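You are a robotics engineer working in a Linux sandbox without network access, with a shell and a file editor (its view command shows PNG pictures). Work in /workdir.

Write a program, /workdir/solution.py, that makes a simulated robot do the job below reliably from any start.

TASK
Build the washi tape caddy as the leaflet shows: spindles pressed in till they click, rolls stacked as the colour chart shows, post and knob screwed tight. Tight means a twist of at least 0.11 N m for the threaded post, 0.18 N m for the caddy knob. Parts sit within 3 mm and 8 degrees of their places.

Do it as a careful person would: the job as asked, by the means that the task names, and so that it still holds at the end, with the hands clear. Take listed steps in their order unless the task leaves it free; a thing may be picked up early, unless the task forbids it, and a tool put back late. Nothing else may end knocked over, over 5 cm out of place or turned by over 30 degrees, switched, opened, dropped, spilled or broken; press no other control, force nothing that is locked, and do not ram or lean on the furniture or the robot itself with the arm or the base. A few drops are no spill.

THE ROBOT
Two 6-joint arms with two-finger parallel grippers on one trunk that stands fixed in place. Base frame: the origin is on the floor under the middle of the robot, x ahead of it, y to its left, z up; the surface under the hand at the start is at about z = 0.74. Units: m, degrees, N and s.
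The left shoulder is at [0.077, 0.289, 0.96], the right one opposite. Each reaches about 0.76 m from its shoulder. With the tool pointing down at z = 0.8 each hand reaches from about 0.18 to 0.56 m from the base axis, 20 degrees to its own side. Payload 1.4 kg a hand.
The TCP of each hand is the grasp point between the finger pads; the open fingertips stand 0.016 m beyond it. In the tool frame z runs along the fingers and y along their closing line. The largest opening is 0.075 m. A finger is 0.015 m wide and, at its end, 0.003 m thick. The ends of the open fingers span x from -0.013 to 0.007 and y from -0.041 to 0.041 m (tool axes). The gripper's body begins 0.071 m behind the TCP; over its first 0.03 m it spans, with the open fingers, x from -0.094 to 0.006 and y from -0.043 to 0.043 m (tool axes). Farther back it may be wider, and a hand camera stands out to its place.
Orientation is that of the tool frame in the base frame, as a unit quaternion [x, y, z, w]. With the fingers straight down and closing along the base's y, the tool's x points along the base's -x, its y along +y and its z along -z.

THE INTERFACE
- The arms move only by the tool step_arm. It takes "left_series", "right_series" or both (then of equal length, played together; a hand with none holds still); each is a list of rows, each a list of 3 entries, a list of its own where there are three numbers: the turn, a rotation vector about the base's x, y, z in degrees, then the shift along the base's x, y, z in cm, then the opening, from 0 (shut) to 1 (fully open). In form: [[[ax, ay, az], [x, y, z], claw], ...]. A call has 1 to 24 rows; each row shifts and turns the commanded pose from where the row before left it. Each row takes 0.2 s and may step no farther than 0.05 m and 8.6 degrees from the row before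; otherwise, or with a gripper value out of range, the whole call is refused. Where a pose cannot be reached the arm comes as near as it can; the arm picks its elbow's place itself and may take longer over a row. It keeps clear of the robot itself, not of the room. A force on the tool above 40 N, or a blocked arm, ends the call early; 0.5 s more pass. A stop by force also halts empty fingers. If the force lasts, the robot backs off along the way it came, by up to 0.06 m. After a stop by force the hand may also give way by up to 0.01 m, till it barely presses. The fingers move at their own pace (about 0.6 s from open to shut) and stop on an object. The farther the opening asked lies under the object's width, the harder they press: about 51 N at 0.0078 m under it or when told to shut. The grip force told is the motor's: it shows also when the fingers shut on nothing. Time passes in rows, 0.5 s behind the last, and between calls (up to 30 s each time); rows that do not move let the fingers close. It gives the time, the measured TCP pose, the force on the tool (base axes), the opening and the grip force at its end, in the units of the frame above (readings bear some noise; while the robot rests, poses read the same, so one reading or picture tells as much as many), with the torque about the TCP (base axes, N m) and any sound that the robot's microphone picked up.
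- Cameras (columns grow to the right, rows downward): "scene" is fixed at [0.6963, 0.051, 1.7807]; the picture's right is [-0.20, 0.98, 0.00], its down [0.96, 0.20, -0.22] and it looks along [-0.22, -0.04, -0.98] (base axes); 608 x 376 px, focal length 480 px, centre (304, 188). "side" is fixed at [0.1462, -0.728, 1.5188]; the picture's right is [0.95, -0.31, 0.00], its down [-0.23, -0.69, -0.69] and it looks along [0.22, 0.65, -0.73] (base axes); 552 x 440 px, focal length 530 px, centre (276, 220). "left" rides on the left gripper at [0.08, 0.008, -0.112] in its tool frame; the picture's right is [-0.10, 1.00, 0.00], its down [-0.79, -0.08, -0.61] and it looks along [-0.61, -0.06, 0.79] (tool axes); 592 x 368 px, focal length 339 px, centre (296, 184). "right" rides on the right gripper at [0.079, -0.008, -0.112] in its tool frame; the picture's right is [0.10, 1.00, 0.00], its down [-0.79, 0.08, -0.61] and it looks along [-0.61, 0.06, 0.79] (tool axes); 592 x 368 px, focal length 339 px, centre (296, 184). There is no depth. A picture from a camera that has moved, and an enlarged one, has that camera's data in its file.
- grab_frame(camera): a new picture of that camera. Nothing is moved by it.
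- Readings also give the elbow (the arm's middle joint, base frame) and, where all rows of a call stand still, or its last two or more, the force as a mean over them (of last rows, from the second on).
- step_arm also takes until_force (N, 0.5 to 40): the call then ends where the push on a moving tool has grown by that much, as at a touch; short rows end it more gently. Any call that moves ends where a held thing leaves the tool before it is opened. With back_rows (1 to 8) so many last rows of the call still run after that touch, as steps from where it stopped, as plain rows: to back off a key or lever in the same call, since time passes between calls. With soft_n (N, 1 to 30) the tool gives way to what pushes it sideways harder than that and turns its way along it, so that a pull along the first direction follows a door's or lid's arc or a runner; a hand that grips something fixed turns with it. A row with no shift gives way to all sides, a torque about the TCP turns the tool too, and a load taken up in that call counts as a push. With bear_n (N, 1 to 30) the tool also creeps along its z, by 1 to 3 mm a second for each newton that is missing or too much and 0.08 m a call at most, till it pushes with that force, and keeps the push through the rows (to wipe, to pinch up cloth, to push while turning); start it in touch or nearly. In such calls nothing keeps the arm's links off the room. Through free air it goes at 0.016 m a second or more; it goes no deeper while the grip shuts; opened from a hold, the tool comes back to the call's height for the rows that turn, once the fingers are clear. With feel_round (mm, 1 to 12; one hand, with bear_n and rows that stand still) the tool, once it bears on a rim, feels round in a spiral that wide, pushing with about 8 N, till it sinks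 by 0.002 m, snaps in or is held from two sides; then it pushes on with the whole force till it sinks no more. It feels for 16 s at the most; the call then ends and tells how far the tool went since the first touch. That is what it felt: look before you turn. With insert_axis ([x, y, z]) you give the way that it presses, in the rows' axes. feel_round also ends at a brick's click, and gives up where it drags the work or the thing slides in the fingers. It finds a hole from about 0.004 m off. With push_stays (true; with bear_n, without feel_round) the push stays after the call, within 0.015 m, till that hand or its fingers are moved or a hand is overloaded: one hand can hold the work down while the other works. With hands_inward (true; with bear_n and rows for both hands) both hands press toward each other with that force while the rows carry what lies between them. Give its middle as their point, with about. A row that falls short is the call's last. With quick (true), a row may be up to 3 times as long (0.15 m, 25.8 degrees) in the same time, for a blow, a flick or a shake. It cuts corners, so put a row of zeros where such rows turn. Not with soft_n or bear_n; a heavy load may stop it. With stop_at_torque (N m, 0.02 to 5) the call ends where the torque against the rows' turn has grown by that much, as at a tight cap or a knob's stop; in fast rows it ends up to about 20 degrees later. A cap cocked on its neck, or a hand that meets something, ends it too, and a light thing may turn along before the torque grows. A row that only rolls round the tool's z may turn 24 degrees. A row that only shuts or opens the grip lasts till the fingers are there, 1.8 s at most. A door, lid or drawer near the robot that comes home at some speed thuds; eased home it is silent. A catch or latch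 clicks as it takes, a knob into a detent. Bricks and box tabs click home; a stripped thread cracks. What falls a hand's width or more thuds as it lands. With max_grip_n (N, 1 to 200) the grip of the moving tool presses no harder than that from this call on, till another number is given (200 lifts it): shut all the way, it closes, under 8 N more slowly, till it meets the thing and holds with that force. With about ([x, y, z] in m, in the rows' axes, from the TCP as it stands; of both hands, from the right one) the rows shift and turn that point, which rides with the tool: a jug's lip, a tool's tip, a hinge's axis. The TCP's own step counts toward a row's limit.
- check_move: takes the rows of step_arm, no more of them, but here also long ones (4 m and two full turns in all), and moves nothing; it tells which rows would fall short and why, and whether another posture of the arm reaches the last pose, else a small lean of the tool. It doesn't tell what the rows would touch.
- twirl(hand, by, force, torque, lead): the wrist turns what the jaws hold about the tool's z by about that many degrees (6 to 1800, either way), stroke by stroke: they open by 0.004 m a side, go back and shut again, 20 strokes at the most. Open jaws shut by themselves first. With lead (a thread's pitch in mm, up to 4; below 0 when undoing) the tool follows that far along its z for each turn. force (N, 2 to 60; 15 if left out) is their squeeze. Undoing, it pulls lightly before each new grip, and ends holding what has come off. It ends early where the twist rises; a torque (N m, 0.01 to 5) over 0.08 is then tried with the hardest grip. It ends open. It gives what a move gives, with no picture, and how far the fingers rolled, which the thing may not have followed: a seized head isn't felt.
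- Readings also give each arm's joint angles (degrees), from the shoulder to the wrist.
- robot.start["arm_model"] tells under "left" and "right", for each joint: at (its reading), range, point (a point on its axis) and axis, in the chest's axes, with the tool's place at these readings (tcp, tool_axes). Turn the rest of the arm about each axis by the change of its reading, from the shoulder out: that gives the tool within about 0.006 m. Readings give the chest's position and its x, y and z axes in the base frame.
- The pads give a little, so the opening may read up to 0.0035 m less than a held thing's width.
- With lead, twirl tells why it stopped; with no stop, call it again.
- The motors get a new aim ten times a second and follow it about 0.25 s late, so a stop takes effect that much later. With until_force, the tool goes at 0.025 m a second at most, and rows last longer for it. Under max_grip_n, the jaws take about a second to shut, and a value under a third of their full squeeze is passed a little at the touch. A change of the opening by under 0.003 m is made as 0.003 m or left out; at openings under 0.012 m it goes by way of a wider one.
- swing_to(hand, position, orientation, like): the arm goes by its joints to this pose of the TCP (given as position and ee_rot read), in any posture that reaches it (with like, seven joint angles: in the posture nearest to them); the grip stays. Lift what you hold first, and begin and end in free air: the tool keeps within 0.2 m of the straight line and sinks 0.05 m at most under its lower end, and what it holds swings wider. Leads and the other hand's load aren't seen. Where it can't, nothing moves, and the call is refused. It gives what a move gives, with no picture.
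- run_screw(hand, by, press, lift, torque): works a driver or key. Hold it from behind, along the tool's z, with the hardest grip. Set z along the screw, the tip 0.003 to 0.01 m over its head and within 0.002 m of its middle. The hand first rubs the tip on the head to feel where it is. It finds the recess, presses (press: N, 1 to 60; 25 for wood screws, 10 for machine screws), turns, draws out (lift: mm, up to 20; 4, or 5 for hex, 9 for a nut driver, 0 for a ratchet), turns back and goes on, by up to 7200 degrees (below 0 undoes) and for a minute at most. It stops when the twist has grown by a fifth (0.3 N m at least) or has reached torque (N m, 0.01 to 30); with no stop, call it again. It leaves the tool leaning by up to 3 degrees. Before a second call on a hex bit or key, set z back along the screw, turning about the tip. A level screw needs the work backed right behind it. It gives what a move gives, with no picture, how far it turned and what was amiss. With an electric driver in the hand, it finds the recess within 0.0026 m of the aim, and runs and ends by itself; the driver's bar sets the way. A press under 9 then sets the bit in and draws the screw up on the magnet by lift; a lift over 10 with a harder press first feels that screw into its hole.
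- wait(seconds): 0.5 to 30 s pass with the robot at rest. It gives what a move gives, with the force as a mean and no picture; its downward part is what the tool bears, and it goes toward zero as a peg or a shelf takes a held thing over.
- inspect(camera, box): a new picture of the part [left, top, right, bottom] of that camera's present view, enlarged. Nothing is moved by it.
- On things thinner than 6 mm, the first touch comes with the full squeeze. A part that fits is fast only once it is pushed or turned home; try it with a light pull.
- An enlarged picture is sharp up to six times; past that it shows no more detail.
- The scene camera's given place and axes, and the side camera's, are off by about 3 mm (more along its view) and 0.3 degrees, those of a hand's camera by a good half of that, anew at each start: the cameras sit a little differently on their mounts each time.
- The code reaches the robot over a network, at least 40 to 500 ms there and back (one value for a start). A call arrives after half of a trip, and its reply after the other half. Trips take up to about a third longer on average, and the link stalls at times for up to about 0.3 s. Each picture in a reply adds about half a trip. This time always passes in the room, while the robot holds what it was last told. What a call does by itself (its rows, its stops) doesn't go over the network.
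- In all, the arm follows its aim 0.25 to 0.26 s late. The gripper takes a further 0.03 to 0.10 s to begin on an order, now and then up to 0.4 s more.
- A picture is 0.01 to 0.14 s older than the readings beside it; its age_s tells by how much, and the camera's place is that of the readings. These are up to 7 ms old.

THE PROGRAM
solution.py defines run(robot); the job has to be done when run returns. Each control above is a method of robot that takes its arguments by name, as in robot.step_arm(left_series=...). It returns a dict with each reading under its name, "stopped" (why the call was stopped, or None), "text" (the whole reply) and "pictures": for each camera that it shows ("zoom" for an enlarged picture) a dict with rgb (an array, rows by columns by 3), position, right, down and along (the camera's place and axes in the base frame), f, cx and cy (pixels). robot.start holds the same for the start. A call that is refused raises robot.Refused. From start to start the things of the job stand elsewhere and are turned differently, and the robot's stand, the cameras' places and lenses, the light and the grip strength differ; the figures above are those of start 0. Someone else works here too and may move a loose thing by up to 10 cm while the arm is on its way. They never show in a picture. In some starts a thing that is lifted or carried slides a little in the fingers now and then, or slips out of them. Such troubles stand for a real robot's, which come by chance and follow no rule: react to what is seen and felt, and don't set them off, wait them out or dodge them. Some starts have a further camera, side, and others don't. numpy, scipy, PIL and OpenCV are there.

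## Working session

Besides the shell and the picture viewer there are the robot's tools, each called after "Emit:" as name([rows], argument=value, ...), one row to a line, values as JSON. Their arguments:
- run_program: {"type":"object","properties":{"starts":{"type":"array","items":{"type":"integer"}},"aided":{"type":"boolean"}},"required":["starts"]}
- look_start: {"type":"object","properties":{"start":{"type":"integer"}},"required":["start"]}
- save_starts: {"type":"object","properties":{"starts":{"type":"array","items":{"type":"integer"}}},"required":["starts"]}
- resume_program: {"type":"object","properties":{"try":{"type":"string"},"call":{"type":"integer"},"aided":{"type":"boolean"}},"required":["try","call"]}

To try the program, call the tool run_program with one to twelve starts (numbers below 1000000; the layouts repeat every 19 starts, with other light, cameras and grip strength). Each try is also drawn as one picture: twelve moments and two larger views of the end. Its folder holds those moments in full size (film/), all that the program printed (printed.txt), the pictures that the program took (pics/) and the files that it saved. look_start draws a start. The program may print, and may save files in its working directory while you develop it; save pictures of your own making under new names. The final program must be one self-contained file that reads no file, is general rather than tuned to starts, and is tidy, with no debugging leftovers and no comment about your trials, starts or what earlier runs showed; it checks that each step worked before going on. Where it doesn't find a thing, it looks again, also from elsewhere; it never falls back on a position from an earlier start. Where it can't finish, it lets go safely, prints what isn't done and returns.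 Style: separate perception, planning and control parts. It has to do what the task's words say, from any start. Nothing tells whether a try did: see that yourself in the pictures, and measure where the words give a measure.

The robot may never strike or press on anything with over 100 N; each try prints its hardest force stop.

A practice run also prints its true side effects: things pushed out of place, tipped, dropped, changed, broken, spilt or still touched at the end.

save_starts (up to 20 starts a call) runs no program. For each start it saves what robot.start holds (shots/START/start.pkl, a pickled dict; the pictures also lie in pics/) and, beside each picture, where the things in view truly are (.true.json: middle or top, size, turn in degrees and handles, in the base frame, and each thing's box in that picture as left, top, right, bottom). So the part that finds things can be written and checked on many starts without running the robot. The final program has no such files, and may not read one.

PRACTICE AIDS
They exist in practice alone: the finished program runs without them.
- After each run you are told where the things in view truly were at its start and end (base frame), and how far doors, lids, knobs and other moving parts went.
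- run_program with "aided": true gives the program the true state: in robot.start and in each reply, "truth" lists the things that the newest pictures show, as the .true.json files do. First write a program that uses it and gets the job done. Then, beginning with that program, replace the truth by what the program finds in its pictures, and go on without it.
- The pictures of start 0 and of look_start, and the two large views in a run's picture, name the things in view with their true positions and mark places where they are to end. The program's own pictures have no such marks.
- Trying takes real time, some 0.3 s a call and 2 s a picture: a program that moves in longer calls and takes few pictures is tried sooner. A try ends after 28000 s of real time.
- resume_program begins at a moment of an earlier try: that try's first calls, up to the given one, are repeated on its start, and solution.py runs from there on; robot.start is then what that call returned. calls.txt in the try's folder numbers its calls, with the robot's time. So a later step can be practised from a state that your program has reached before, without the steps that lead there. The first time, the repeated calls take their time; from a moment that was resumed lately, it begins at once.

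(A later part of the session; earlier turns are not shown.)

```bash
cd /workdir && cat src/60_arm* src/30_fit*
```

```text
# ======================================================================================
# CONTROL
# ======================================================================================

class Mishap(Exception):
    """Something went otherwise than planned; the step may be tried anew."""


class Blocked(Mishap):
    """An arm was stopped on its way."""


class Link:
    """The robot, and the last thing that it told."""

    def __init__(self, robot):
        self.robot, self.reply, self.lenses = robot, robot.start, robot.start["pictures"]
        self.clicked = False

    def step_arm(self, **arguments):
        """Plays rows, and tells why they ended early, if they did."""
        try:
            self.reply = self.robot.step_arm(**arguments)
        except self.robot.Refused as refusal:
            return str(refusal)
        self.clicked |= any(sound in str(self.reply.get("heard")) for sound in ("click", "snap"))
        return self.reply["stopped"] or ("out of reach" if "out of reach" in self.reply["text"] else None)

    def picture(self, camera, pose=None, points=None):
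        """A new picture; enlarged round the points, if any are given, for a camera at that pose."""
        if points is not None:
            whole = View(self.lenses[camera], pose)
            pixels = whole.project(points).clip(0, whole.size)
            low, high = pixels.min(0), pixels.max(0)
            size = whole.size * max(((high - low) / whole.size).max(), 1 / 6)
            if size[0] < 0.85 * whole.size[0]:
                return self.enlarged(camera, np.clip((low + high - size) / 2, 0, whole.size - size), size)
        return self.robot.grab_frame(camera=camera)["pictures"][camera]

    def enlarged(self, camera, corner, size):
        box = np.r_[corner, corner + size - 1e-6].tolist()
        return self.robot.inspect(camera=camera, box=box)["pictures"]["zoom"]

    def scene_views(self, region):
        """The scene camera's view of a region of the table, in tiles of about a millimetre a pixel."""
        whole = View(self.lenses["scene"])
        corners = np.array([(x, y, TopView.LEVEL) for x, y in itertools.product(*np.transpose(region))])
        pixels = whole.project(corners).clip(0, whole.size)
        zoom = np.clip(np.ceil(whole.local(corners.mean(0))[2] / whole.focal / (0.9 * MM)), 1, 6)
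        size, low, high = whole.size / zoom, pixels.min(0), pixels.max(0)
        counts = np.clip(np.ceil((high - low) / size - 0.1), 1, zoom).astype(int)
        first = np.clip(np.round((low + high - counts * size) / 2 * zoom) / zoom, 0, whole.size - counts * size)
        return [View(self.enlarged("scene", first + size * index, size)) for index in np.ndindex(*counts)]


class Arm:
    """Moves one arm by true poses.

    drift is the error that its calibration leaves where it now is. The joints are soft: to stand
    at the readings that are wanted they aim beyond them by lag, and farther still to press.
    While it holds a part, grip is that part's pose in the tool's frame.
    """

    PACE, TURN_PACE, MOST_ROWS, LEAST_ELBOW = 0.045, 8.2 * DEG, 24, 27 * DEG

    def __init__(self, link, hand):
        self.link, self.hand = link, hand
        shoulder = link.reply["arm_model"][hand]["point"][0]
        self.linkage = Linkage(np.array(link.reply["chest position"]) + [*shoulder[:2], 0])
        self.calibration = Calibration(self.linkage, inverse(self.read) @ View.told_pose(link.lenses[hand]))
        self.drift, self.anchored = np.eye(4), False
        self.wanted, self.aim, self.lag = self.joints, self.joints, np.zeros(6)
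        self.rows, self.asked = [], self.opening
        self.held, self.grip = None, None

    def told(self, name):
        return self.link.reply[f"{self.hand}_{name}"]

    @property
    def read(self):
        return frame(self.told("position"), Rotation.from_quat(self.told("ee_rot")).as_matrix())

    @property
    def joints(self):
        return self.linkage.joints(self.read)

    @property
    def pose(self):
        return self.drift @ self.calibration.true(self.read)

    @property
    def opening(self):
        return self.told("grip_width")

    @property
    def gripper(self):
        return Gripper(self.pose, self.opening)

    @property
    def links(self):
        return Part(Cluster(self.linkage.balls(self.joints + self.calibration.offsets)), self.calibration.stand)

    def spans(self, shape):
        """Whether the fingers stand as they do round that shape."""
        return -4.5 * MM < self.opening - GRASPS[shape].width < 2 * MM

    def joints_at(self, poses):
        """The joint readings for some poses; short of them where the elbow would be all but straight."""
        joints = self.calibration.joints(inverse(self.drift) @ poses)
        return joints + np.maximum(self.LEAST_ELBOW - joints[..., 2:3], 0) * [0, -0.49, 1, -0.51, 0, 0]

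    def look(self, points=None):
        """A view through the hand's camera, enlarged round the points."""
        picture = self.link.picture(self.hand, self.pose @ self.calibration.camera, points)
        return View(picture, self.pose @ self.calibration.camera)

    def path(self, *goals):
        """Joint readings that go straight from pose to pose."""
        poses = [self.drift @ self.calibration.true(self.linkage.tool(self.wanted))]
        for goal in goals:
            step, last = difference(goal, poses[-1]), poses[-1]
            poses += [stepped(last, share * step) for share in np.linspace(0.2, 1, 5)]
        return self.joints_at(np.array(poses))

    def queue(self, step=np.zeros(6)):
        """Adds a row to those that will be played next; with no step it is a pause."""
        claw = float(np.clip(self.asked / Gripper.FULL_OPENING, 0, 1))
        self.rows.append([(step[:3] / DEG).tolist(), (step[3:] * 100).tolist(), claw])

    def lead(self, joints, pace=PACE, push=0.0, ease=0.25, turn_pace=TURN_PACE):
        """Queues rows along a path of joint readings, slower at its ends, that press down with push (N)."""
        aims = joints + self.lag + self.linkage.wind_up(joints, push)
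        aims[:, 3:] = aims[:, 3:].clip(Linkage.LOWEST[3:] + 0.3 * DEG, Linkage.HIGHEST[3:] - 0.3 * DEG)
        aims = np.r_[[self.aim], aims]
        poses = self.linkage.tool(aims)
        turns = Rotation.from_matrix(poses[1:, :3, :3] @ np.swapaxes(poses[:-1, :3, :3], 1, 2)).magnitude()
        shifts = np.linalg.norm(np.diff(poses[:, :3, 3], axis=0), axis=1)
        effort = np.r_[0, np.cumsum(np.maximum(shifts / pace, turns / turn_pace) + 1e-9)]
        share = np.linspace(0, 1, 2 + int((1 + ease) * effort[-1]))
        share -= ease * np.sin(2 * np.pi * share) / (2 * np.pi)
        poses = self.linkage.tool(np.transpose([np.interp(share * effort[-1], effort, joint) for joint in aims.T]))
        for last, pose in zip(poses, poses[1:]):
            self.queue(difference(pose, last))
        self.wanted, self.aim = joints[-1], aims[-1]

    def play(self, **options):
        """Plays the queued rows, and tells why they ended early, if they did."""
        rows, self.rows, stopped = self.rows, [], None
        while rows and not stopped:
            stopped = self.link.step_arm(**{f"{self.hand}_series": rows[:self.MOST_ROWS]}, **options)
            rows = rows[self.MOST_ROWS:]
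        if stopped:
            self.wanted = self.aim = self.joints
        if self.held:
            self.held.pose = self.pose @ self.grip
        return stopped

    def finish(self, **options):
        """Plays the queued rows to their end."""
        self.queue()
        stopped = self.play(**options)
        if self.held and (not self.spans(self.held.shape) or "left the tool" in str(stopped)):
            raise Mishap(f"the {self.held.name} has slipped out")
        if stopped:
            raise Blocked(f"the {self.hand} arm was stopped: {stopped}")

    def follow(self, joints, pace=PACE):
        """Goes along a path of joint readings that ends in free air; where it is blocked it goes a little way back."""
        self.lead(joints, pace)
        try:
            self.finish()
        except Blocked:
            reached = np.linalg.norm(joints - self.joints, axis=1).argmin()
            self.lead(joints[max(reached - len(joints) // 5, 0):reached + 1][::-1], pace)
            self.play()
            raise
        self.wanted, self.lag = self.joints, self.aim - self.joints

    def move(self, *goals, pace=PACE):
        """Goes straight from pose to pose, and ends in free air."""
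        self.follow(self.path(*goals), pace)

    def bear(self, *goals, pace=0.008, push=0.0):
        """Goes straight from pose to pose, and may end in touch."""
        self.lead(self.path(*goals), pace, push)
        self.finish()

    def settle(self, goal, tolerance):
        """Makes up what the soft joints leave a move short of its goal."""
        for _ in range(3):
            miss = difference(goal, self.pose)
            if length(miss[3:]) < tolerance and length(miss[:3]) * 0.05 < tolerance:
                break
            if miss[5] < -8 * MM:
                raise Mishap(f"the {self.hand} hand has met something")
            self.move(stepped(self.pose, 0.8 * miss))

    def open(self, width):
        self.asked, self.held = width, None
        self.queue()
        self.play()

    def shut(self, squeeze):
        self.asked = 0.0
        self.queue()
        self.finish(max_grip_n=squeeze)


# ======================================================================================
# PERCEPTION
# ======================================================================================

class View:
    """A picture with its camera's pose. The camera's axes are right, down and along."""

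    HUE_STRESS = 2.5

    def __init__(self, picture, pose=None):
        self.rgb = np.asarray(picture["rgb"])
        self.focal = picture["f"]
        self.centre = np.array([picture["cx"], picture["cy"]])
        self.size = np.array(self.rgb.shape[1::-1])
        self.pose = self.told_pose(picture) if pose is None else pose

    @staticmethod
    def told_pose(picture):
        u, _, v = np.linalg.svd(np.column_stack([picture[k] for k in ("right", "down", "along")]))
        return frame(picture["position"], u @ v)

    @property
    def eye(self):
        return self.pose[:3, 3]

    def local(self, points):
        return (np.asarray(points) - self.eye) @ self.pose[:3, :3]

    def project(self, points):
        local = self.local(points)
        return self.centre + self.focal * local[..., :2] / np.maximum(local[..., 2:], 1e-3)

    def shows(self, points, border=3):
        pixels = self.project(points)
        inside = ((pixels > border) & (pixels < self.size - border)).all(-1)
        return inside & (self.local(points)[..., 2] > 0.02)

    def slop(self, place):
        """By how much this view may differ from another camera's about a place: most of all in distance."""
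        sight = np.r_[0, 0, 0, place - self.eye]
        return spread(0.15, 0.15) + 0.015 ** 2 * np.outer(sight, sight)

    def onto_level(self, points, height):
        """Where the lines of sight through the points meet a level plane."""
        sight = points - self.eye
        return self.eye + sight * (height - self.eye[2]) / np.minimum(sight[..., 2:], -1e-6)

    def tones(self, pixels, blur):
        """The picture at these pixels in logarithms, so that an edge counts the same in light and shade.

        Hue is stressed over brightness: pale wood differs from the mat mostly in hue.
        """
        flat = pixels.reshape(-1, 2)
        low = np.clip(flat.min(0) - 3 * blur - 2, 0, self.size - 2).astype(int)
        high = np.clip(flat.max(0) + 3 * blur + 2, low + 2, self.size).astype(int)
        cut = self.rgb[low[1]:high[1], low[0]:high[0]].astype(np.float32)
        logs = np.log(sample(cv2.GaussianBlur(cut, (0, 0), blur), pixels - low) + 25)
        return cv2.transform(logs, self.HUE_STRESS * np.eye(3) + (1 - self.HUE_STRESS) / 3)

    def colours(self, points):
        return sample(self.rgb, self.project(points)[None])[0].astype(float)


def sample(image, pixels):
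    pixels = (pixels - 0.5).astype(np.float32)
    return cv2.remap(image, pixels[..., 0], pixels[..., 1], cv2.INTER_LINEAR,
                     borderMode=cv2.BORDER_REPLICATE)


def visible_edges(parts, eye, blockers=()):
    """The edge rows of the parts in the world, without those that something hides."""
    found = []
    for part in parts:
        rows = part.shape.edges(apply(inverse(part.pose), eye))
        rows[:, :9] = (rows[:, :9].reshape(-1, 3) @ part.pose[:3, :3].T).reshape(-1, 9)
        rows[:, :3] += part.pose[:3, 3]
        found.append(rows)
    rows = np.concatenate(found)
    for blocker in (*parts, *blockers):
        rows = rows[~blocker.hides(rows[:, :3], eye)]
    return rows


def picture_normals(view, rows):
    """Each edge point's pixel, and the direction across the edge to its outer side."""
    pixels = view.project(rows[:, :3])
    along = unit(view.project(rows[:, :3] + 1e-4 * rows[:, 3:6]) - pixels)
    normals = np.c_[along[:, 1], -along[:, 0]]
    outward = view.project(rows[:, :3] + 1e-4 * rows[:, 6:9]) - pixels
    return pixels, normals * np.where((normals * outward).sum(1) < 0, -1, 1)[:, None]


class EdgeSearch:
    """Looks across each expected edge of one view for the edges that are really there."""

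    STEPS = 12
    CLEAR_CONTRAST = 0.12

    def __init__(self, view, rows, reach):
        self.view, self.points = view, rows[:, :3]
        pixels, self.normals = picture_normals(view, rows)
        self.scale = view.focal / view.local(self.points)[:, 2]
        self.span = max(reach * float(np.median(self.scale)), 2.5)
        step = self.span / self.STEPS
        blur = max(0.7 * step, 0.8)
        gap = max(int(round(blur / step)), 1)
        offsets = np.arange(-self.STEPS - gap - 1, self.STEPS + gap + 2) * step
        lines = pixels[:, None] + offsets[None, :, None] * self.normals[:, None]
        sideways = 1.5 * blur * np.c_[-self.normals[:, 1], self.normals[:, 0]][:, None]
        before, centre, after = np.split(view.tones(np.concatenate([lines - sideways, lines, lines + sideways]), blur), 3)
        profile = (before + centre + after) / 3
        change = (profile[:, 2 * gap:] - profile[:, :-2 * gap]) * blur / (gap * step)
        strength = np.linalg.norm(change, axis=2)
        strength *= np.where(change.sum(2) * rows[:, 9:] < 0, 0.3, 1)
        askew = np.linalg.norm(after - before, axis=2)[:, gap + 1:-gap - 1] / 1.5
        low, mid, high = strength[:, :-2], strength[:, 1:-1], strength[:, 2:]
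        peak = (mid > low) & (mid >= high)
        fraction = np.where(peak, (high - low) / np.maximum(2 * (2 * mid - low - high), 1e-9), 0)
        self.offsets = offsets[gap + 1:-gap - 1] + fraction * step
        clear = mid ** 2 / (mid ** 2 + self.CLEAR_CONTRAST ** 2 + 2 * askew ** 2)
        self.merits = peak * clear * np.sqrt(mid / (mid.max(1, keepdims=True) + 1e-9))
        self.pixels = pixels

    def match(self, motion, softness):
        """For the points after a motion: how far each is from its best edge, and that edge's merit."""
        points = apply(motion, self.points)
        moved = ((self.view.project(points) - self.pixels) * self.normals).sum(1)
        misses = self.offsets - moved[:, None]
        width = max(softness * self.span, 0.7)
        merits = self.merits / (1 + (misses / width) ** 2) ** 2
        best = np.arange(len(points)), merits.argmax(1)
        return points, misses[best] / self.scale, merits[best]

    def slopes(self, points, pivot):
        """How each point moves across its edge, per turn about the pivot and per shift."""
        local = self.view.local(points)
        inward = -(self.normals * local[:, :2]).sum(1) / local[:, 2]
        across = np.c_[self.normals, inward] @ self.view.pose[:3, :3].T
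        return np.c_[np.cross(points - pivot, across), across]


class Fit:
    """The motion that lays some parts onto their edges in the views, and how well it does."""

    def __init__(self, motion, pivot, covariance, support, seen):
        self.motion, self.pivot, self.covariance = motion, pivot, covariance
        self.support, self.seen = support, seen

    @property
    def merit(self):
        """For choosing between fits: how far the support is from being chance."""
        return (self.support - EdgeMap.CHANCE) * np.sqrt(self.seen)


def spread(turns, shifts, axes=None):
    """A covariance of turns (degrees) and shifts (MM), about and along the columns of axes."""
    sigma = np.r_[np.broadcast_to(turns, 3) * DEG, np.broadcast_to(shifts, 3) * MM]
    axes = np.kron(np.eye(2), np.eye(3) if axes is None else axes)
    return axes @ np.diag(sigma ** 2) @ axes.T


def fit_edges(parts, views, pivot, doubt, reach, blockers=(), start=None):
    """Moves the parts together till their edges lie on those of the pictures.

    doubt is the covariance of that motion beforehand, reach how far off an edge may be.
    Where the views come from different cameras, each may see the parts a little aside.
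    """
    weight, step = np.linalg.inv(doubt), np.zeros(6) if start is None else np.array(start, float)
    eyes = [view.eye.tobytes() for view in views]
    slops, asides = [view.slop(pivot) * (len(set(eyes)) > 1) for view in views], np.zeros((len(views), 6))
    reaches = [reach]
    while reaches[-1] > 0.9 * MM:
        reaches.append(reaches[-1] / 2)
    for reach in reaches:
        searches, sights = {}, {}
        for k, (view, eye) in enumerate(zip(views, eyes)):
            motion = twist(step + asides[k], pivot)
            if eye not in sights:
                sights[eye] = visible_edges([part.at(motion @ part.pose) for part in parts], view.eye, blockers)
            rows = sights[eye][view.shows(sights[eye][:, :3])]
            if len(rows) > 4:
                searches[k] = EdgeSearch(view, rows, reach), inverse(motion)
        if not searches:
            return Fit(twist(step, pivot), pivot, doubt, 0.0, 0)
        seen = sum(len(search.points) for search, _ in searches.values())
        for softness in (0.6, 0.45, 0.3, 0.3):
            normals, pulls, support = np.zeros((len(views), 6, 6)), np.zeros((len(views), 6)), 0.0
            for k, (search, origin) in searches.items():
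                points, misses, merits = search.match(twist(step + asides[k], pivot) @ origin, softness)
                slopes = search.slopes(points, pivot + step[3:])
                noise = (0.08 * MM) ** 2 + (0.35 / search.scale) ** 2 + (0.12 * reach) ** 2
                weighted = slopes.T * merits / noise * min(1, 60 / seen)
                trust = np.linalg.inv(np.eye(6) + weighted @ slopes @ slops[k])
                normals[k], pulls[k] = trust @ weighted @ slopes, trust @ weighted @ (misses + slopes @ asides[k])
                support += np.minimum(2 * merits, 1).sum() / seen
            covariance = np.linalg.inv(weight + normals.sum(0))
            change = covariance @ (pulls.sum(0) - weight @ step)
            step, asides = step + change, np.einsum("kij,kj->ki", slops, pulls - normals @ change)
    return Fit(twist(step, pivot), pivot + step[3:], covariance, support, seen)


def edge_field(tones, faint):
    """Each pixel's edge as a complex number: near 1 in size if clear, its angle twice the normal's."""
    slope = cv2.Sobel(tones, cv2.CV_32F, 0, 1) / 8 + 1j * cv2.Sobel(tones, cv2.CV_32F, 1, 0) / 8
    return ((slope ** 2).sum(2) / ((abs(slope) ** 2).sum(2) + faint ** 2)).astype(np.complex64)


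def thinned(rows, count):
    return rows[np.linspace(0, len(rows) - 1, min(len(rows), count)).astype(int)]


class EdgeMap:
    """The edges of one view at a coarse grain, for trying very many poses of some parts."""

    CHANCE = 0.15

    def __init__(self, view, place, grain, blockers):
        """What the blockers hide of things as far away as place is left out."""
        depth = view.local(place)[2]
        self.view, self.stride = view, max(grain * view.focal / depth, 1.0)
        spots = np.stack(np.meshgrid(*(np.arange(self.stride / 2, side, self.stride) for side in view.size)), -1)
        coarse = spots[::2, ::2]
        points = apply(view.pose, depth * np.dstack([(coarse - view.centre) / view.focal, np.ones(coarse.shape[:2])]))
        hidden = np.zeros(coarse.shape[:2], bool)
        for blocker in blockers:
            hidden |= blocker.hides(points.reshape(-1, 3), view.eye).reshape(hidden.shape)
        shown = ~np.kron(hidden, np.ones((2, 2), bool))[:len(spots), :spots.shape[1]]
        self.shown = np.pad(shown, 1)
        self.field = np.pad(edge_field(view.tones(spots, 1.1 * self.stride), 0.04) * shown, 1)

    def scores(self, parts, motions):
        """For each of some small motions of the parts, how many of their edge points meet an edge."""
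        rows = thinned(visible_edges(parts, self.view.eye), 300)
        _, normals = picture_normals(self.view, rows)
        moves = (inverse(self.view.pose) @ motions).astype(np.float32)
        local = moves[:, :3, :3] @ rows[:, :3].T.astype(np.float32) + moves[:, :3, 3:]
        pixels = self.view.focal * local[:, :2] / np.maximum(local[:, 2:], 1e-3) + self.view.centre[:, None]
        column, row = (np.clip(pixels[:, k] / self.stride + 1, 0, self.field.shape[1 - k] - 1).astype(int) for k in (0, 1))
        weights = ((normals[:, 1] - 1j * normals[:, 0]) ** 2).astype(np.complex64)
        return (self.field[row, column] @ weights).real - self.CHANCE * self.shown[row, column].sum(1)


def shifts_within(reach, step, *axes):
    """A grid of shifts along some axes, as motions."""
    counts = np.arange(-round(reach / step), round(reach / step) + 1)
    shifts = np.array(list(itertools.product(counts * step, repeat=len(axes)))) @ np.array(axes)
    motions = np.tile(np.eye(4), (len(shifts), 1, 1))
    motions[:, :3, 3] = shifts
    return motions[np.linalg.norm(shifts, axis=1) < reach + step / 2]


def turns_within(reach, step, axis, pivot):
    """Turns about one axis through a pivot, as motions."""
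    counts = np.arange(-round(reach / step), round(reach / step) + 1)
    return [twist(np.r_[axis * count * step, 0, 0, 0], pivot) for count in counts]


def seek_edges(parts, views, pivot, doubt, grain, blockers, shifts, turns=(np.eye(4),)):
    """Like fit_edges, for parts that may be off by any of the turns and then any of the shifts."""
    maps = [EdgeMap(view, pivot, grain, blockers) for view in views]
    scores = np.array([sum(edges.scores([part.at(motion @ part.pose) for part in parts], shifts) for edges in maps)
                       for motion in turns])
    marks = bounds(parts, 0.0)
    places = np.array([shifts[:, :3, :3] @ apply(motion, marks).T + shifts[:, :3, 3:] for motion in turns])
    fits, least = [], scores.max() - 0.4 * abs(scores.max())
    while len(fits) < 3 and scores.max() >= least:
        best = np.unravel_index(scores.argmax(), scores.shape)
        scores[np.linalg.norm(places - places[best], axis=2).max(-1) < 3.5 * grain] = -np.inf
        motion = shifts[best[1]] @ turns[best[0]]
        fit = fit_edges([part.at(motion @ part.pose) for part in parts], views, apply(motion, pivot), doubt,
                        2 * grain, blockers)
        fit.motion = fit.motion @ motion
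        fits.append(fit)
    return max(fits, key=lambda fit: fit.merit)
```

```bash
cd /workdir && cat src/25_linkage* src/45_calibrate* && cat build.sh x_3.py x_5.py && cat tmp/dumpspin.py
```

```text
def tool_turn(yaw, lean):
    """The tool's rotation with its fingers leaning from straight down towards the bearing yaw."""
    return turn(Z * yaw) @ turn(Y * (np.pi - lean))


class Linkage:
    """One arm. Its joints are yaw, shoulder, elbow, wrist pitch, wrist side and roll."""

    SHOULDER_OUT, UPPER_ARM, FOREARM, WRIST, HAND, SIDESTEP = 0.02, 0.264, 0.2522, 0.074, 0.166, 0.044
    CRANK = 13.75 * DEG
    LOWEST = np.array([-140, -60, 36, -88, -88, -118]) * DEG
    HIGHEST = np.array([140, 115, 175, 88, 88, 118]) * DEG
    STIFFNESS = np.array([350, 340, 250, 17, 11, 10])  # N m per radian
    CAMERA, CAMERA_ROOM = np.array([0.08, 0, -0.112, 1]), 0.09

    def __init__(self, origin):
        self.origin = np.asarray(origin, float)

    def joints(self, poses):
        """The joint angles for tool poses; the arm is stretched out straight where it is too short."""
        x, z = poses[..., :3, 0], poses[..., :3, 2]
        wrist = poses[..., :3, 3] - self.HAND * z - self.SIDESTEP * x - self.origin
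        yaw = np.arctan2(wrist[..., 1], wrist[..., 0])
        outward = around(yaw)
        side = np.arcsin(np.clip((z * np.cross(Z, outward)).sum(-1), -1, 1))
        pitch = np.arctan2((z * outward).sum(-1), z[..., 2]) % (2 * np.pi)
        out = (wrist * outward).sum(-1) - self.SHOULDER_OUT - self.WRIST * np.sin(pitch)
        up = wrist[..., 2] - self.WRIST * np.cos(pitch)
        a, b = self.UPPER_ARM, self.FOREARM
        cosine = (out ** 2 + up ** 2 - a * a - b * b) / (2 * a * b)
        bend = np.arccos(np.clip(cosine, -1, 1))
        shoulder = np.arctan2(out, up) - np.arctan2(b * np.sin(bend), a + b * np.cos(bend))
        elbow = bend + self.CRANK
        unrolled = np.cos(pitch)[..., None] * outward - np.sin(pitch)[..., None] * Z
        roll = np.arctan2((x * np.cross(z, unrolled)).sum(-1), (x * unrolled).sum(-1))
        return np.stack([yaw, shoulder, elbow, pitch - shoulder - elbow, side, roll], -1)

    def bones(self, joints):
        """The places of the shoulder, the elbow and the two wrist joints."""
        yaw, shoulder, elbow, pitch = np.moveaxis(joints, -1, 0)[:4]
        outward = around(yaw)
        points = [self.origin + self.SHOULDER_OUT * outward]
        for size, slope in ((self.UPPER_ARM, shoulder), (self.FOREARM, shoulder + elbow - self.CRANK),
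                            (self.WRIST, shoulder + elbow + pitch)):
            points.append(points[-1] + size * (np.sin(slope)[..., None] * outward + np.cos(slope)[..., None] * Z))
        return np.stack(points, -2)

    def balls(self, joints):
        """Balls that outline the links."""
        bones = self.bones(joints)
        points = [bones[..., k, :] + share * (bones[..., k + 1, :] - bones[..., k, :])
                  for k, count in enumerate((6, 6, 2)) for share in np.arange(1, count + 1) / count]
        points = np.stack(points, -2)
        return np.concatenate([points, np.full(points.shape[:-1] + (1,), 0.048)], -1)

    def tool(self, joints):
        """The tool poses at joint angles."""
        outward = around(joints[..., 0])
        pitch, side, roll = joints[..., 1:4].sum(-1, keepdims=True), joints[..., 4:5], joints[..., 5:6]
        z = np.cos(side) * (np.sin(pitch) * outward + np.cos(pitch) * Z) + np.sin(side) * np.cross(Z, outward)
        unrolled = np.cos(pitch) * outward - np.sin(pitch) * Z
        x = np.cos(roll) * unrolled + np.sin(roll) * np.cross(z, unrolled)
        poses = np.zeros(joints.shape[:-1] + (4, 4))
        position = self.bones(joints)[..., 3, :] + self.HAND * z + self.SIDESTEP * x
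        poses[..., :3, :] = np.stack([x, np.cross(z, x), z, position], -1)
        poses[..., 3, 3] = 1
        return poses

    def wind_up(self, joints, push):
        """How far past these angles the soft joints have to aim for the pads to press down with push (N)."""
        nudges = 1e-4 * np.eye(7, 6, -1)
        heights = self.tool(joints[..., None, :] + nudges)[..., 2, :] @ [0, 0, 9 * MM, 1]
        return push * (heights[..., :1] - heights[..., 1:]) / 1e-4 / self.STIFFNESS

    def camera_gap(self, joints):
        """How much nearer to the upper arm the hand's camera may come."""
        shoulder, elbow = np.moveaxis(self.bones(joints), -2, 0)[:2]
        camera, upper = self.tool(joints)[..., :3, :] @ self.CAMERA - shoulder, unit(elbow - shoulder)
        along = np.clip((camera * upper).sum(-1, keepdims=True), 0, self.UPPER_ARM)
        return np.linalg.norm(camera - along * upper, axis=-1) - self.CAMERA_ROOM

    def slack(self, joints):
        """The angle that is left to the nearest limit; below zero past it or out of reach."""
        limits = np.minimum(joints - self.LOWEST, self.HIGHEST - joints).min(-1)
        return np.minimum(limits, self.camera_gap(joints) / 0.15)


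def locate_camera(parts, view, blockers, wide):
    """Where a camera truly is, from known parts in its picture: (pose, fit).

    With wide, the view's own pose may be off by ten degrees.
    """
    pivot = view.eye + view.pose[:3, 2] * 0.14
    starts = rough_motions(parts, view, blockers, pivot) if wide else [None]
    fits = [fit_edges(parts, [view], pivot, spread(4, 12), 8 * MM, blockers, start) for start in starts]
    fit = max(fits, key=lambda fit: fit.support)
    return inverse(fit.motion) @ view.pose, fit


def rough_motions(parts, view, blockers, pivot):
    """The likeliest few turns of the parts about the eye that lay their edges on the picture's."""
    spots = np.stack(np.meshgrid(*(np.arange(1, side, 2.0) for side in view.size)), -1)
    field = np.pad(edge_field(view.tones(spots, 2.2), 0.05), 1)
    rows = visible_edges(parts, view.eye)
    rows = thinned(rows[view.shows(rows[:, :3], -40)], 500)
    if len(rows) < 20:
        return [None]
    _, normals = picture_normals(view, rows)
    weights = ((normals[:, 1] - 1j * normals[:, 0]) ** 2).astype(np.complex64)
    for blocker in blockers:
        far = view.eye + 0.4 * np.dstack([(spots - view.centre) / view.focal, np.ones(spots.shape[:2])]) @ view.pose[:3, :3].T
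        field[1:-1, 1:-1][blocker.hides(far.reshape(-1, 3), view.eye).reshape(spots.shape[:2])] = 0
    pans = np.arange(-11, 11.1, 0.8) * DEG
    turns = Rotation.from_rotvec([(a, b, 0) for a in pans for b in pans]).as_matrix().astype(np.float32)
    found = []
    for roll, depth in itertools.product(np.arange(-9, 10, 2) * DEG, (-0.015, 0, 0.015)):
        local = (view.local(rows[:, :3]) @ turn(Z * roll).T + Z * depth).astype(np.float32)
        moved = turns @ local.T
        pixels = (view.focal * moved[:, :2] / moved[:, 2:] + view.centre[:, None]) / 2 + 1
        column, row = (np.clip(pixels[:, k], 0, field.shape[1 - k] - 1).astype(int) for k in (0, 1))
        scores = (field[row, column] @ weights).real
        best = turns[scores.argmax()].astype(float)
        found.append((scores.max(), view.pose @ frame(best @ Z * depth, best @ turn(Z * roll)) @ inverse(view.pose)))
    found.sort(key=lambda pair: -pair[0])
    return [difference(motion @ frame(pivot), frame(pivot)) for _, motion in found[:3]]


class Calibration:
    """How one arm truly stands when its motors give a reading, learnt from its camera.

    The unknowns are an offset of each joint, the place of the arm on its stand and that of
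    the camera on the hand.
    """

    PRIOR = np.r_[[4 * DEG] * 6, [0.8 * DEG] * 3, [8 * MM] * 3, [0.2 * DEG] * 3, [0.2 * MM] * 2, 0.4 * MM]

    def __init__(self, linkage, camera):
        self.linkage, self.told_camera, self.mount = linkage, camera, camera
        self.sightings, self.mountings, self.covariance = [], [], np.diag(self.PRIOR ** 2)
        self.adopt(np.zeros(18))

    def adopt(self, values):
        self.values, self.offsets = values, values[:6]
        self.stand = twist(values[6:12], self.linkage.origin)
        self.camera = twist(values[12:], np.zeros(3)) @ self.mount

    def true(self, read):
        return self.stand @ self.linkage.tool(self.linkage.joints(read) + self.offsets)

    def joints(self, true):
        """The joint readings at which the tool is truly at these poses."""
        return self.linkage.joints(inverse(self.stand) @ true) - self.offsets

    def slack(self, joints):
        return np.minimum(self.linkage.slack(joints), self.linkage.slack(joints + self.offsets))

    def doubt(self, read):
        """How uncertain the camera's turn is at a reading, in radians."""
        values, slopes = self.values, []
        now = self.true(read) @ self.camera
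        for step in np.eye(18) * 1e-4:
            self.adopt(values + step)
            slopes.append(difference(self.true(read) @ self.camera, now)[:3] / 1e-4)
        self.adopt(values)
        return float(np.sqrt(np.trace(np.transpose(slopes) @ self.covariance @ slopes)))

    def see_fingers(self, picture, opening):
        """Takes in where the empty fingers show, which tells how the camera sits on the hand."""
        fit = fit_edges([Part(Fingers(opening), np.eye(4))], [View(picture, self.told_camera)],
                        self.told_camera[:3, 3], spread(0.2, 2), 3.5 * MM)
        if fit.support > 0.7:
            self.mountings.append(difference(fit.motion, np.eye(4)))
            self.mount = inverse(twist(np.median(self.mountings, axis=0), np.zeros(3))) @ self.told_camera
            self.adopt(self.values)

    def learn(self, read, camera, fit):
        """Takes in where the camera truly was at a reading."""
        covariance = fit.covariance + spread(0.12, 0.5)
        pivot = inverse(camera) @ frame(apply(inverse(fit.motion), fit.pivot))
        self.sightings.append((read, pivot, camera @ pivot, np.linalg.cholesky(np.linalg.inv(covariance)).T))
        result = least_squares(self.misses, self.values / self.PRIOR, loss="soft_l1", f_scale=2.0)
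        self.adopt(result.x * self.PRIOR)
        self.covariance = np.linalg.inv(result.jac.T @ result.jac) * np.outer(self.PRIOR, self.PRIOR)

    def misses(self, scaled):
        self.adopt(scaled * self.PRIOR)
        cameras = self.true(np.array([read for read, *_ in self.sightings])) @ self.camera
        return np.concatenate([scaled] + [weight @ difference(seen, camera @ pivot) for camera, (_, pivot, seen, weight)
                                          in zip(cameras, self.sightings)])


#!/bin/bash
# ./build.sh            final program (log lines stripped)
# ./build.sh x_3.py     program with the development harness
cd /workdir
if [ $# -gt 0 ]; then cat src/[0-9]*.py x_dev.py "$@" > solution.py
else cat src/[0-9]*.py | grep -Ev '^\s*(note|ckpt)\(' > solution.py; fi
class Finished(BaseException): pass
_recover = Job.recover
def recover(J, step):
    if LOG.getvalue().count('MISHAP') > 11: raise Finished
    import sys; _recover(J, step)
Job.recover = recover
_note = note
def note(*words):
    if words[0] == 'MISHAP' and not isinstance(words[1], Mishap): words += ('EXCEPTION', traceback.format_exc()[-700:])
    _note(*words)
def experiment(robot):
    try: _run(robot)
    except Finished: print('aborted')
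    finally: print('t', robot.log[-1][2].get('time'), 'exceptions', LOG.getvalue().count('EXCEPTION'))
def experiment(robot):
    J = Job(robot); J.prepare(); B, H = J.bench, J.hands
    rng = np.random.default_rng(int(abs(robot.start['left_position'][0]) * 1e5))
    methods = itertools.cycle(rng.permutation(['dither2', 'feel', 'dither4', 'feel', 'deep', 'dither3p']).tolist())
    t0 = B.link.reply['time']
    for step in (J.steps[2], J.steps[3], J.steps[1]):
        if B.link.reply['time'] > t0 + 330: break
        J.steps = [step]
        try:
            arm = H.fetch(step); release = H.present(arm, step); part = arm.held
            B.link.clicked = False; last = ''
            while B.link.reply['time'] < t0 + 380 and not B.link.clicked:
                aside = rng.uniform(1.0, 2.2) * MM * heading(rng.uniform(0, 7))
                above, below = (shifted(H.over(step, release, 10 * MM + rise), aside) @ inverse(arm.grip) for rise in (3.5 * MM, -5.5 * MM))
                miss = difference(H.over(step, release, 13.5 * MM), part.pose)
                corner = raised(arm.pose, miss[5]) if miss[5] > 0 else raised(above, -miss[5])
                if length(miss[3:]) > 12 * MM or length(miss[3:5]) > 5 * MM or miss[5] > 6.5 * MM or last == 'feel':
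                    arm.move(corner, above, pace=0.012); B.see_held(arm); last = ''; continue
                arm.lead(arm.path(corner, above), 0.01); arm.queue(); arm.bear(below, pace=0.003); B.see_held(arm)
                e0 = difference(part.pose, H.over(step, release, 10 * MM)); f0 = arm.told('wrist_force'); b0 = B.base.pose.copy()
                if e0[5] < -2.5 * MM:
                    note('TRIAL direct', e0[3:] / MM); continue
                last = next(methods); t = B.link.reply['time']; text = ''
                if last == 'feel':
                    down = arm.read[:3, :3] @ arm.pose[:3, :3].T @ -Z
                    arm.queue(); arm.queue()
                    text = arm.play(bear_n=6, feel_round=3, insert_axis=down.tolist())
                    text = (text, [l for l in B.link.reply['text'].split('\n') if not l.startswith(('time', 'left_', 'right_', 'chest', 'head'))])
                    arm.wanted = arm.aim = arm.joints
                elif last == 'deep':
                    arm.bear(below, push=5)
                else:
                    radius, push = {'dither2': (2, 0), 'dither4': (4, 0), 'dither3p': (3, 3)}[last]
                    ring = [shifted(below, radius * MM * min(k / 3, 1, (14 - k) / 2) * heading(k * 60 * DEG)) for k in range(1, 15)]
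                    arm.bear(*ring, pace=0.003 * radius / 2, push=push)
                f1 = arm.told('wrist_force'); t = B.link.reply['time'] - t
                B.see_held(arm)
                e1 = difference(part.pose, H.over(step, release, 10 * MM))
                note('TRIAL', last, e0[3:] / MM, e1[3:] / MM, dif(B.base.pose, b0)[2:5], np.array(f0), np.array(f1), t, B.link.clicked, text)
            if not B.link.clicked: break
            step.part = part; H.let_go(arm, B.planner.way_out(arm.hand, arm.pose, 45 * MM), 6 * MM); part.pose = H.over(step, release, 0); B.assembly.append(part)
        except J.troubles as trouble:
            note('MISHAP', trouble, traceback.format_exc()[-400:] if not isinstance(trouble, Mishap) else '')
            try: J.recover(step)
            except J.troubles: break
"""replays the spindle steps of a run and saves every grasp / see_held situation"""
import sys; sys.path.insert(0,'/workdir'); sys.path.insert(0,'/workdir/tmp')
from dumpseek import *
class Stop(BaseException): pass
for folder in sys.argv[1:]:
    G=program_of(folder); out=[]; inner=G['fit_edges']
    def fe(parts,views,pivot,doubt,reach,blockers=(),start=None):
        f=inner(parts,views,pivot,doubt,reach,blockers,start); fr=sys._getframe(1); who=fr.f_code.co_name
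        if who in ('see_held','grasp'):
            if parts[0].shape.name!='spindle': raise Stop
            arm=fr.f_locals.get('arm'); caller=sys._getframe(2).f_code.co_name
            if caller!='engage':
                B=fr.f_locals.get('bench') or fr.f_locals['self']
                out.append(dict(n=G['REC'].n,who=who,caller=caller,parts=[pack(G,p) for p in parts],views=[packv(v) for v in views],pivot=pivot,doubt=doubt,blockers=[pack(G,b) for b in blockers],fit=(f.motion,f.support,f.seen),tool=arm.pose,scene=[pack(G,p) for p in B.scene.parts]))
        return f
    G['fit_edges']=fe
    R=Replay(folder); G['REC']=G['Rec'](R); J=G['load'](folder+'/ck_1.pkl'); R.k=G['REC'].n
    try: J.work()
    except (Stop,End,Exception) as e: print(type(e).__name__,e)
    pickle.dump(out,open('tmp/seek_sp'+folder.split('start')[-1]+'.pkl','wb')); print(folder,len(out),flush=True)
```

```bash
cd /workdir && cat tmp/dumpseek.py tmp/seeklib.py replay.py x_dev.py tmp/sv.py tmp/f1.py; ls runs | tr '\n' ' '
```

```text
"""replays a run and saves every see_held / see_seated / anchor / follow situation"""
import sys; sys.path.insert(0,'/workdir')
from replay import *
import copy
def program_of(folder):
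    G={'__name__':'solution'}; exec(compile(open(folder+'/solution.py').read(),'solution','exec'),G); return G
def pack(G,b):
    if isinstance(b,G['Gripper']): return ('G',b.pose.copy(),b.opening)
    if isinstance(b.shape,G['Cluster']): return ('C',np.c_[b.shape.centres[:,0],b.shape.radii],b.pose.copy())
    return ('P',b.shape.name,b.pose.copy(),b.colour)
def packv(v): return (cv2.imencode('.png',np.ascontiguousarray(v.rgb))[1],v.focal,v.centre,v.pose.copy())
if __name__=='__main__':
  for folder in sys.argv[1:]:
    G=program_of(folder); out=[]; inner=G['seek_edges']
    def se(parts,views,pivot,doubt,grain,blockers,shifts,turns=(np.eye(4),),*a,**k):
        f=inner(parts,views,pivot,doubt,grain,blockers,shifts,turns,*a,**k); fr=sys._getframe(1); who=fr.f_code.co_name
        if who in ('see_held','see_seated'):
            arm=fr.f_locals.get('arm')
            out.append(dict(n=G['REC'].n,who=who,parts=[pack(G,p) for p in parts],views=[packv(v) for v in views],pivot=pivot,doubt=doubt,grain=grain,blockers=[pack(G,b) for b in blockers],shifts=shifts,turns=turns,fit=(f.motion,f.support,f.seen),tool=arm.pose if arm else None))
        return f
    G['seek_edges']=se; G['which']=lambda r:-1
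    play(G,folder); pickle.dump(out,open('tmp/seek_'+folder.split('/')[-1]+'.pkl','wb')); print(folder,len(out))
import sys; sys.path.insert(0,'/workdir')
from devlib import *
SH2={s.name:s for s in (MAT,CHART,BASE,RACK,PLATE,ROLL,POST,SPINDLE,KNOB,BENCH,LEAFLET)}
UN=np.r_[[DEG]*3,[MM]*3]
def unp(b):
    if b[0]=='G': return Gripper(b[1],b[2])
    if b[0]=='C': return Part(Cluster(b[1]),b[2])
    return Part(SH2[b[1]],b[2],b[3])
def unv(v): return View(dict(rgb=cv2.imdecode(v[0],1),f=v[1],cx=v[2][0],cy=v[2][1]),v[3])
def cases(name):
    for c in pickle.load(open(f'/workdir/tmp/seek_{name}.pkl','rb')):
        yield dict(c,parts=[unp(p) for p in c['parts']],views=[unv(v) for v in c['views']],blockers=[unp(b) for b in c['blockers']],name=name)
def crop(view,parts,blockers,label='',r=.06,n=380,extra=()):
    c=parts[0].middle; s=n/2/(r*view.focal/view.local(c)[2]); u=view.project(c)
    M=np.array([[s,0,n/2-s*u[0]+(s-1)/2],[0,s,n/2-s*u[1]+(s-1)/2]]); im=cv2.warpAffine(view.rgb,M,(n,n),flags=cv2.INTER_CUBIC)
    w=View(dict(rgb=im,f=view.focal*s,cx=n/2-s*(u[0]-view.centre[0]),cy=n/2-s*(u[1]-view.centre[1])),view.pose); im=im.copy()
    for ps,col in ((parts,(0,255,255)),(extra,(255,0,255))):
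        if len(ps):
            rows=visible_edges(ps,w.eye,blockers); rows=rows[w.shows(rows[:,:3])&view.shows(rows[:,:3])]
            for p in w.project(rows[:,:3]): cv2.circle(im,(int(p[0]),int(p[1])),1,col,-1)
    cv2.putText(im,label,(4,16),0,.5,(255,0,0),2); return im
def sheet(ims,cols=4):
    while len(ims)%cols: ims.append(ims[0]*0)
    cv2.imwrite('/workdir/tmp/o.png',np.vstack([np.hstack(ims[k:k+cols]) for k in range(0,len(ims),cols)])[...,::-1])
"""usage: from replay import *; G=program('x_1.py'); play(G,'runs/009_start0')"""
import os; os.environ['OMP_NUM_THREADS']='1'; os.environ['OPENBLAS_NUM_THREADS']='1'
import glob,pickle,cv2,numpy as np,sys
from mont import mont
def unpack(r): return dict(r,pictures={k:dict(p,rgb=cv2.imdecode(p['rgb'],1)) for k,p in r['pictures'].items()})
class End(BaseException): pass
class Replay:
    replay=True; Refused=type('Refused',(Exception,),{})
    def __init__(s,folder,skip=0,stop=10**9): s.log=pickle.load(open(folder+'/record.pkl','rb')); s.k=skip; s.stop=stop; s.start=unpack(s.log[0][2])
    def __getattr__(s,name):
        def f(**a):
            s.k+=1
            if s.k>=min(len(s.log),s.stop): raise End('end of record')
            if s.log[s.k][0]!=name and {name,s.log[s.k][0]}!={'inspect','grab_frame'}: raise End(f'diverged at {s.k}: {name} vs {s.log[s.k][0]}')
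            r=unpack(s.log[s.k][2])
            if r['pictures']: p=list(r['pictures'].values())[0]; r['pictures']={'zoom':p,a['camera']:p}
            return r
        return f
def program(*extra):
    G={'__name__':'solution'}
    for f in sorted(glob.glob('/workdir/src/[0-9]*.py'))+['/workdir/x_dev.py',*extra]: exec(compile(open(f).read(),f,'exec'),G)
    return G
def watch(G):
    """records every edge fit as (call, view copy, parts after, blockers, fit)"""
    fits=[]; inner=G['fit_edges']
    def fe(parts,views,pivot,doubt,reach,blockers=(),start=None):
        f=inner(parts,views,pivot,doubt,reach,blockers,start); import copy
        fits.append((G['REC'].n,[copy.copy(v) for v in views],[p.at(f.motion@p.pose) for p in parts],[copy.copy(b) for b in blockers],f)); return f
    G['fit_edges']=fe; return fits
def overlay(G,item,k=0):
    n,views,parts,blockers,f=item; v=views[k]; im=v.rgb.copy(); rows=G['visible_edges'](parts,v.eye,blockers); rows=rows[v.shows(rows[:,:3])]
    for u in v.project(rows[:,:3]): cv2.circle(im,(int(u[0]),int(u[1])),1,(0,255,255),-1)
    cv2.putText(im,f'{n} {parts[0].name} {f.support:.2f}',(4,16),0,.55,(255,0,0),2); return im
def play(G,folder,**k):
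    try: G['run'](Replay(folder,**k))
    except End as e: print(e)
# ---------------- dev harness
import pickle, io, traceback, time, os, sys
np.set_printoptions(precision=2, suppress=True, linewidth=200)
SHAPES = {s.name: s for s in (MAT, CHART, BASE, RACK, PLATE, ROLL, POST, SPINDLE, KNOB, BENCH, LEAFLET)}
class Rec:
    def __init__(s, robot, first=0):
        s.robot, s.start, s.Refused, s.log, s.n = robot, robot.start, robot.Refused, [('start', {}, s.pack(robot.start))], first
    def pack(s, r):
        r = dict(r); r['pictures'] = {k: dict(p, rgb=cv2.imencode('.png', np.ascontiguousarray(p['rgb']), [cv2.IMWRITE_PNG_COMPRESSION, 1])[1]) for k, p in (r.get('pictures') or {}).items()}; return r
    def __getattr__(s, name):
        def f(**a):
            s.n += 1; r = getattr(s.robot, name)(**a); s.log.append((name, a, s.pack(r)))
            extra = [l for l in r['text'].split('\n') if not l.startswith(('time', 'left_', 'right_', 'chest', 'left joints', 'right joints'))]
            if name not in ('grab_frame', 'inspect') and (extra or r['stopped']): LOG.write(f'   [{s.n}] {r["stopped"]} {extra}\n')
            return r
        return f
LOG = io.StringIO(); REC = None
def fmt(w):
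    if isinstance(w, Fit): return f'sup={w.support:.2f}/{w.seen} d={dif(w.motion @ frame(apply(inverse(w.motion), w.pivot)), frame(apply(inverse(w.motion), w.pivot)))} sd={np.sqrt(np.diag(w.covariance)) / UN}'
    if isinstance(w, float): return f'{w:.4g}'
    return str(w)
UN = np.r_[[DEG] * 3, [MM] * 3]
def dif(a, b): return difference(a, b) / UN
def note(*words): LOG.write(f'[{REC.n if REC else 0}] ' + ' '.join(map(fmt, words)) + '\n')
class Pk(pickle.Pickler):
    def persistent_id(s, o):
        if isinstance(o, Rec): return 'robot'
        if isinstance(o, Shape) and SHAPES.get(o.name) is o: return o.name
    def reducer_override(s, o):
        if isinstance(o, type) and globals().get(o.__name__) is o and o.__module__ == Pk.__module__: return eval, (f'__import__("builtins").DEVG["{o.__name__}"]',)
        return NotImplemented
class Un(pickle.Unpickler):
    def persistent_load(s, i): return REC if i == 'robot' else SHAPES[i]
import builtins; builtins.DEVG = globals()
def ckpt(obj, name):
    if getattr(REC.robot, 'replay', False) is not True:
        Pk(open(f'ck_{name}.pkl', 'wb')).dump((REC.n, obj))
    note('CKPT', name, 'cpu', time.process_time())
def load(path):
    REC.n, obj = Un(open(path, 'rb')).load(); return obj
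_run = run
def run(robot):
    global REC
    REC = Rec(robot)
    try: experiment(REC)
    except Exception: print(traceback.format_exc()[-900:])
    finally:
        if getattr(robot, 'replay', False) is not True:
            pickle.dump(REC.log, open('record.pkl', 'wb')); open('notes.txt', 'w').write(LOG.getvalue())
        print('calls', REC.n, 'cpu', round(time.process_time()))
import sys; sys.path.insert(0,'/workdir')
from devlib import *
SURV=pickle.load(open('/workdir/tmp/surv.pkl','rb'))
def surv(s):
    tiles,parts=SURV[s]; sc=Scene(); sc.parts=[Part(SH[n],p,c) for n,p,c in parts]
    return [View(dict(t,rgb=cv2.imdecode(t['rgb'],1))) for t in tiles],sc
def sheet(ims,cols=6):
    while len(ims)%cols: ims.append(ims[0]*0)
    cv2.imwrite('/workdir/tmp/o.png',np.vstack([np.hstack(ims[k:k+cols]) for k in range(0,len(ims),cols)])[...,::-1])
from sv import *
FL=frame(Z*66*MM,turn(X*np.pi))
ims=[]
for s in SURV:
    V,sc=surv(s); out=[]
    for p in sc.all(SPINDLE):
        if p.axis[2]>.9: continue
        sc.parts.remove(p)
        r=[refit(sc,g,V,rest_doubt(g,3),3*MM,[ROBOT_BENCH]) for g in (p,p.at(p.pose@FL))]
        sc.parts.append(p); out.append(f'{r[0][1].support:.2f}/{r[1][1].support:.2f}')
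        if r[0][1].support-r[1][1].support<.06:
            im=cut(V,[],p.middle,r=.05,n=210); q=cut(V,[],p.middle,r=.05,n=210)
            v=max(V,key=lambda v:np.minimum(v.project(p.middle),v.size-v.project(p.middle)).min()); d=unit(v.project(p.middle+.01*p.axis)-v.project(p.middle))
            cv2.arrowedLine(im,(30,180),(int(30+22*d[0]),int(180+22*d[1])),(255,0,0),2); cv2.putText(im,f'{s} {out[-1]}',(4,14),0,.5,(255,0,0),2); ims.append(im)
    print(s,out)
sheet(ims)
002_start7 003_start8 004_start0 005_start0 005_start18 005_start9 006_start13 007_start13 008_start0 008_start1 008_start2 008_start3 008_start4 008_start5 008_start6 008_start7 008_start8 008_start9 009_start0 009_start2 010_start0 010_start2 011_start0 012_start0 012_start2 012_start3 012_start4 012_start5 012_start6 012_start7 012_start8 013_start0 013_start3 013_start4 013_start5 013_start7 014_start0 014_start2 014_start3 014_start4 014_start5 014_start7 015_start3 016_start20 016_start22 016_start25 016_start27 016_start28 016_start29 016_start30 016_start32 016_start33 016_start34 016_start36 016_start37 017_start20 017_start22 017_start25 017_start27 017_start28 017_start30 017_start34 017_start36 
```

```bash
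cd /workdir && sed -i 's/^class Stop(BaseException): pass/class Stop(BaseException): pass\nRefused=Replay.Refused/' tmp/dumpspin.py && (timeout 550 python tmp/dumpspin.py runs/016_start{20,22,25,27,28,29} > tmp/d1.txt 2>&1 & timeout 550 python tmp/dumpspin.py runs/016_start{30,32,33,34,36,37} > tmp/d2.txt 2>&1; wait; cat tmp/d1.txt tmp/d2.txt)
```

```text
left spindle: the spindle does not go on
left spindle: the spindle does not go on
Stop 
runs/016_start20 14
Stop 
runs/016_start22 9
Stop 
runs/016_start25 7
right spindle: the spindle is not where it was
right spindle: the spindle does not go on
right spindle: no hand can get at the spindle
right spindle: the right spindle is not found
right spindle: no hand can get at the spindle
right spindle: the fingers did not close on the spindle
right spindle: no hand can get at the spindle
Mishap the right spindle has failed 7 times
runs/016_start27 15
Stop 
runs/016_start28 10
Stop 
runs/016_start29 10
left spindle: the spindle does not go on
Stop 
runs/016_start30 14
back spindle: the back spindle is not seen to be home
back spindle: the back spindle is not seen to be home
back spindle: the back spindle is not seen to be home
back spindle: the back spindle is not seen to be home
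right spindle: the left arm was stopped: stopped in row 1 (left hand): the force on the tool passed its limit at 40 N (the readings are from after the stop); the commanded pose is now the measured one
right spindle: the fingers did not close on the spindle
right spindle: the right spindle is not found
Stop 
runs/016_start32 20
right spindle: the right spindle is not seen to be home
Stop 
runs/016_start33 10
Stop 
runs/016_start34 9
Stop 
runs/016_start36 6
left spindle: the left spindle is not seen to be home
left spindle: the left spindle is not seen to be home
left spindle: the left spindle is not seen to be home
Stop 
runs/016_start37 16
```

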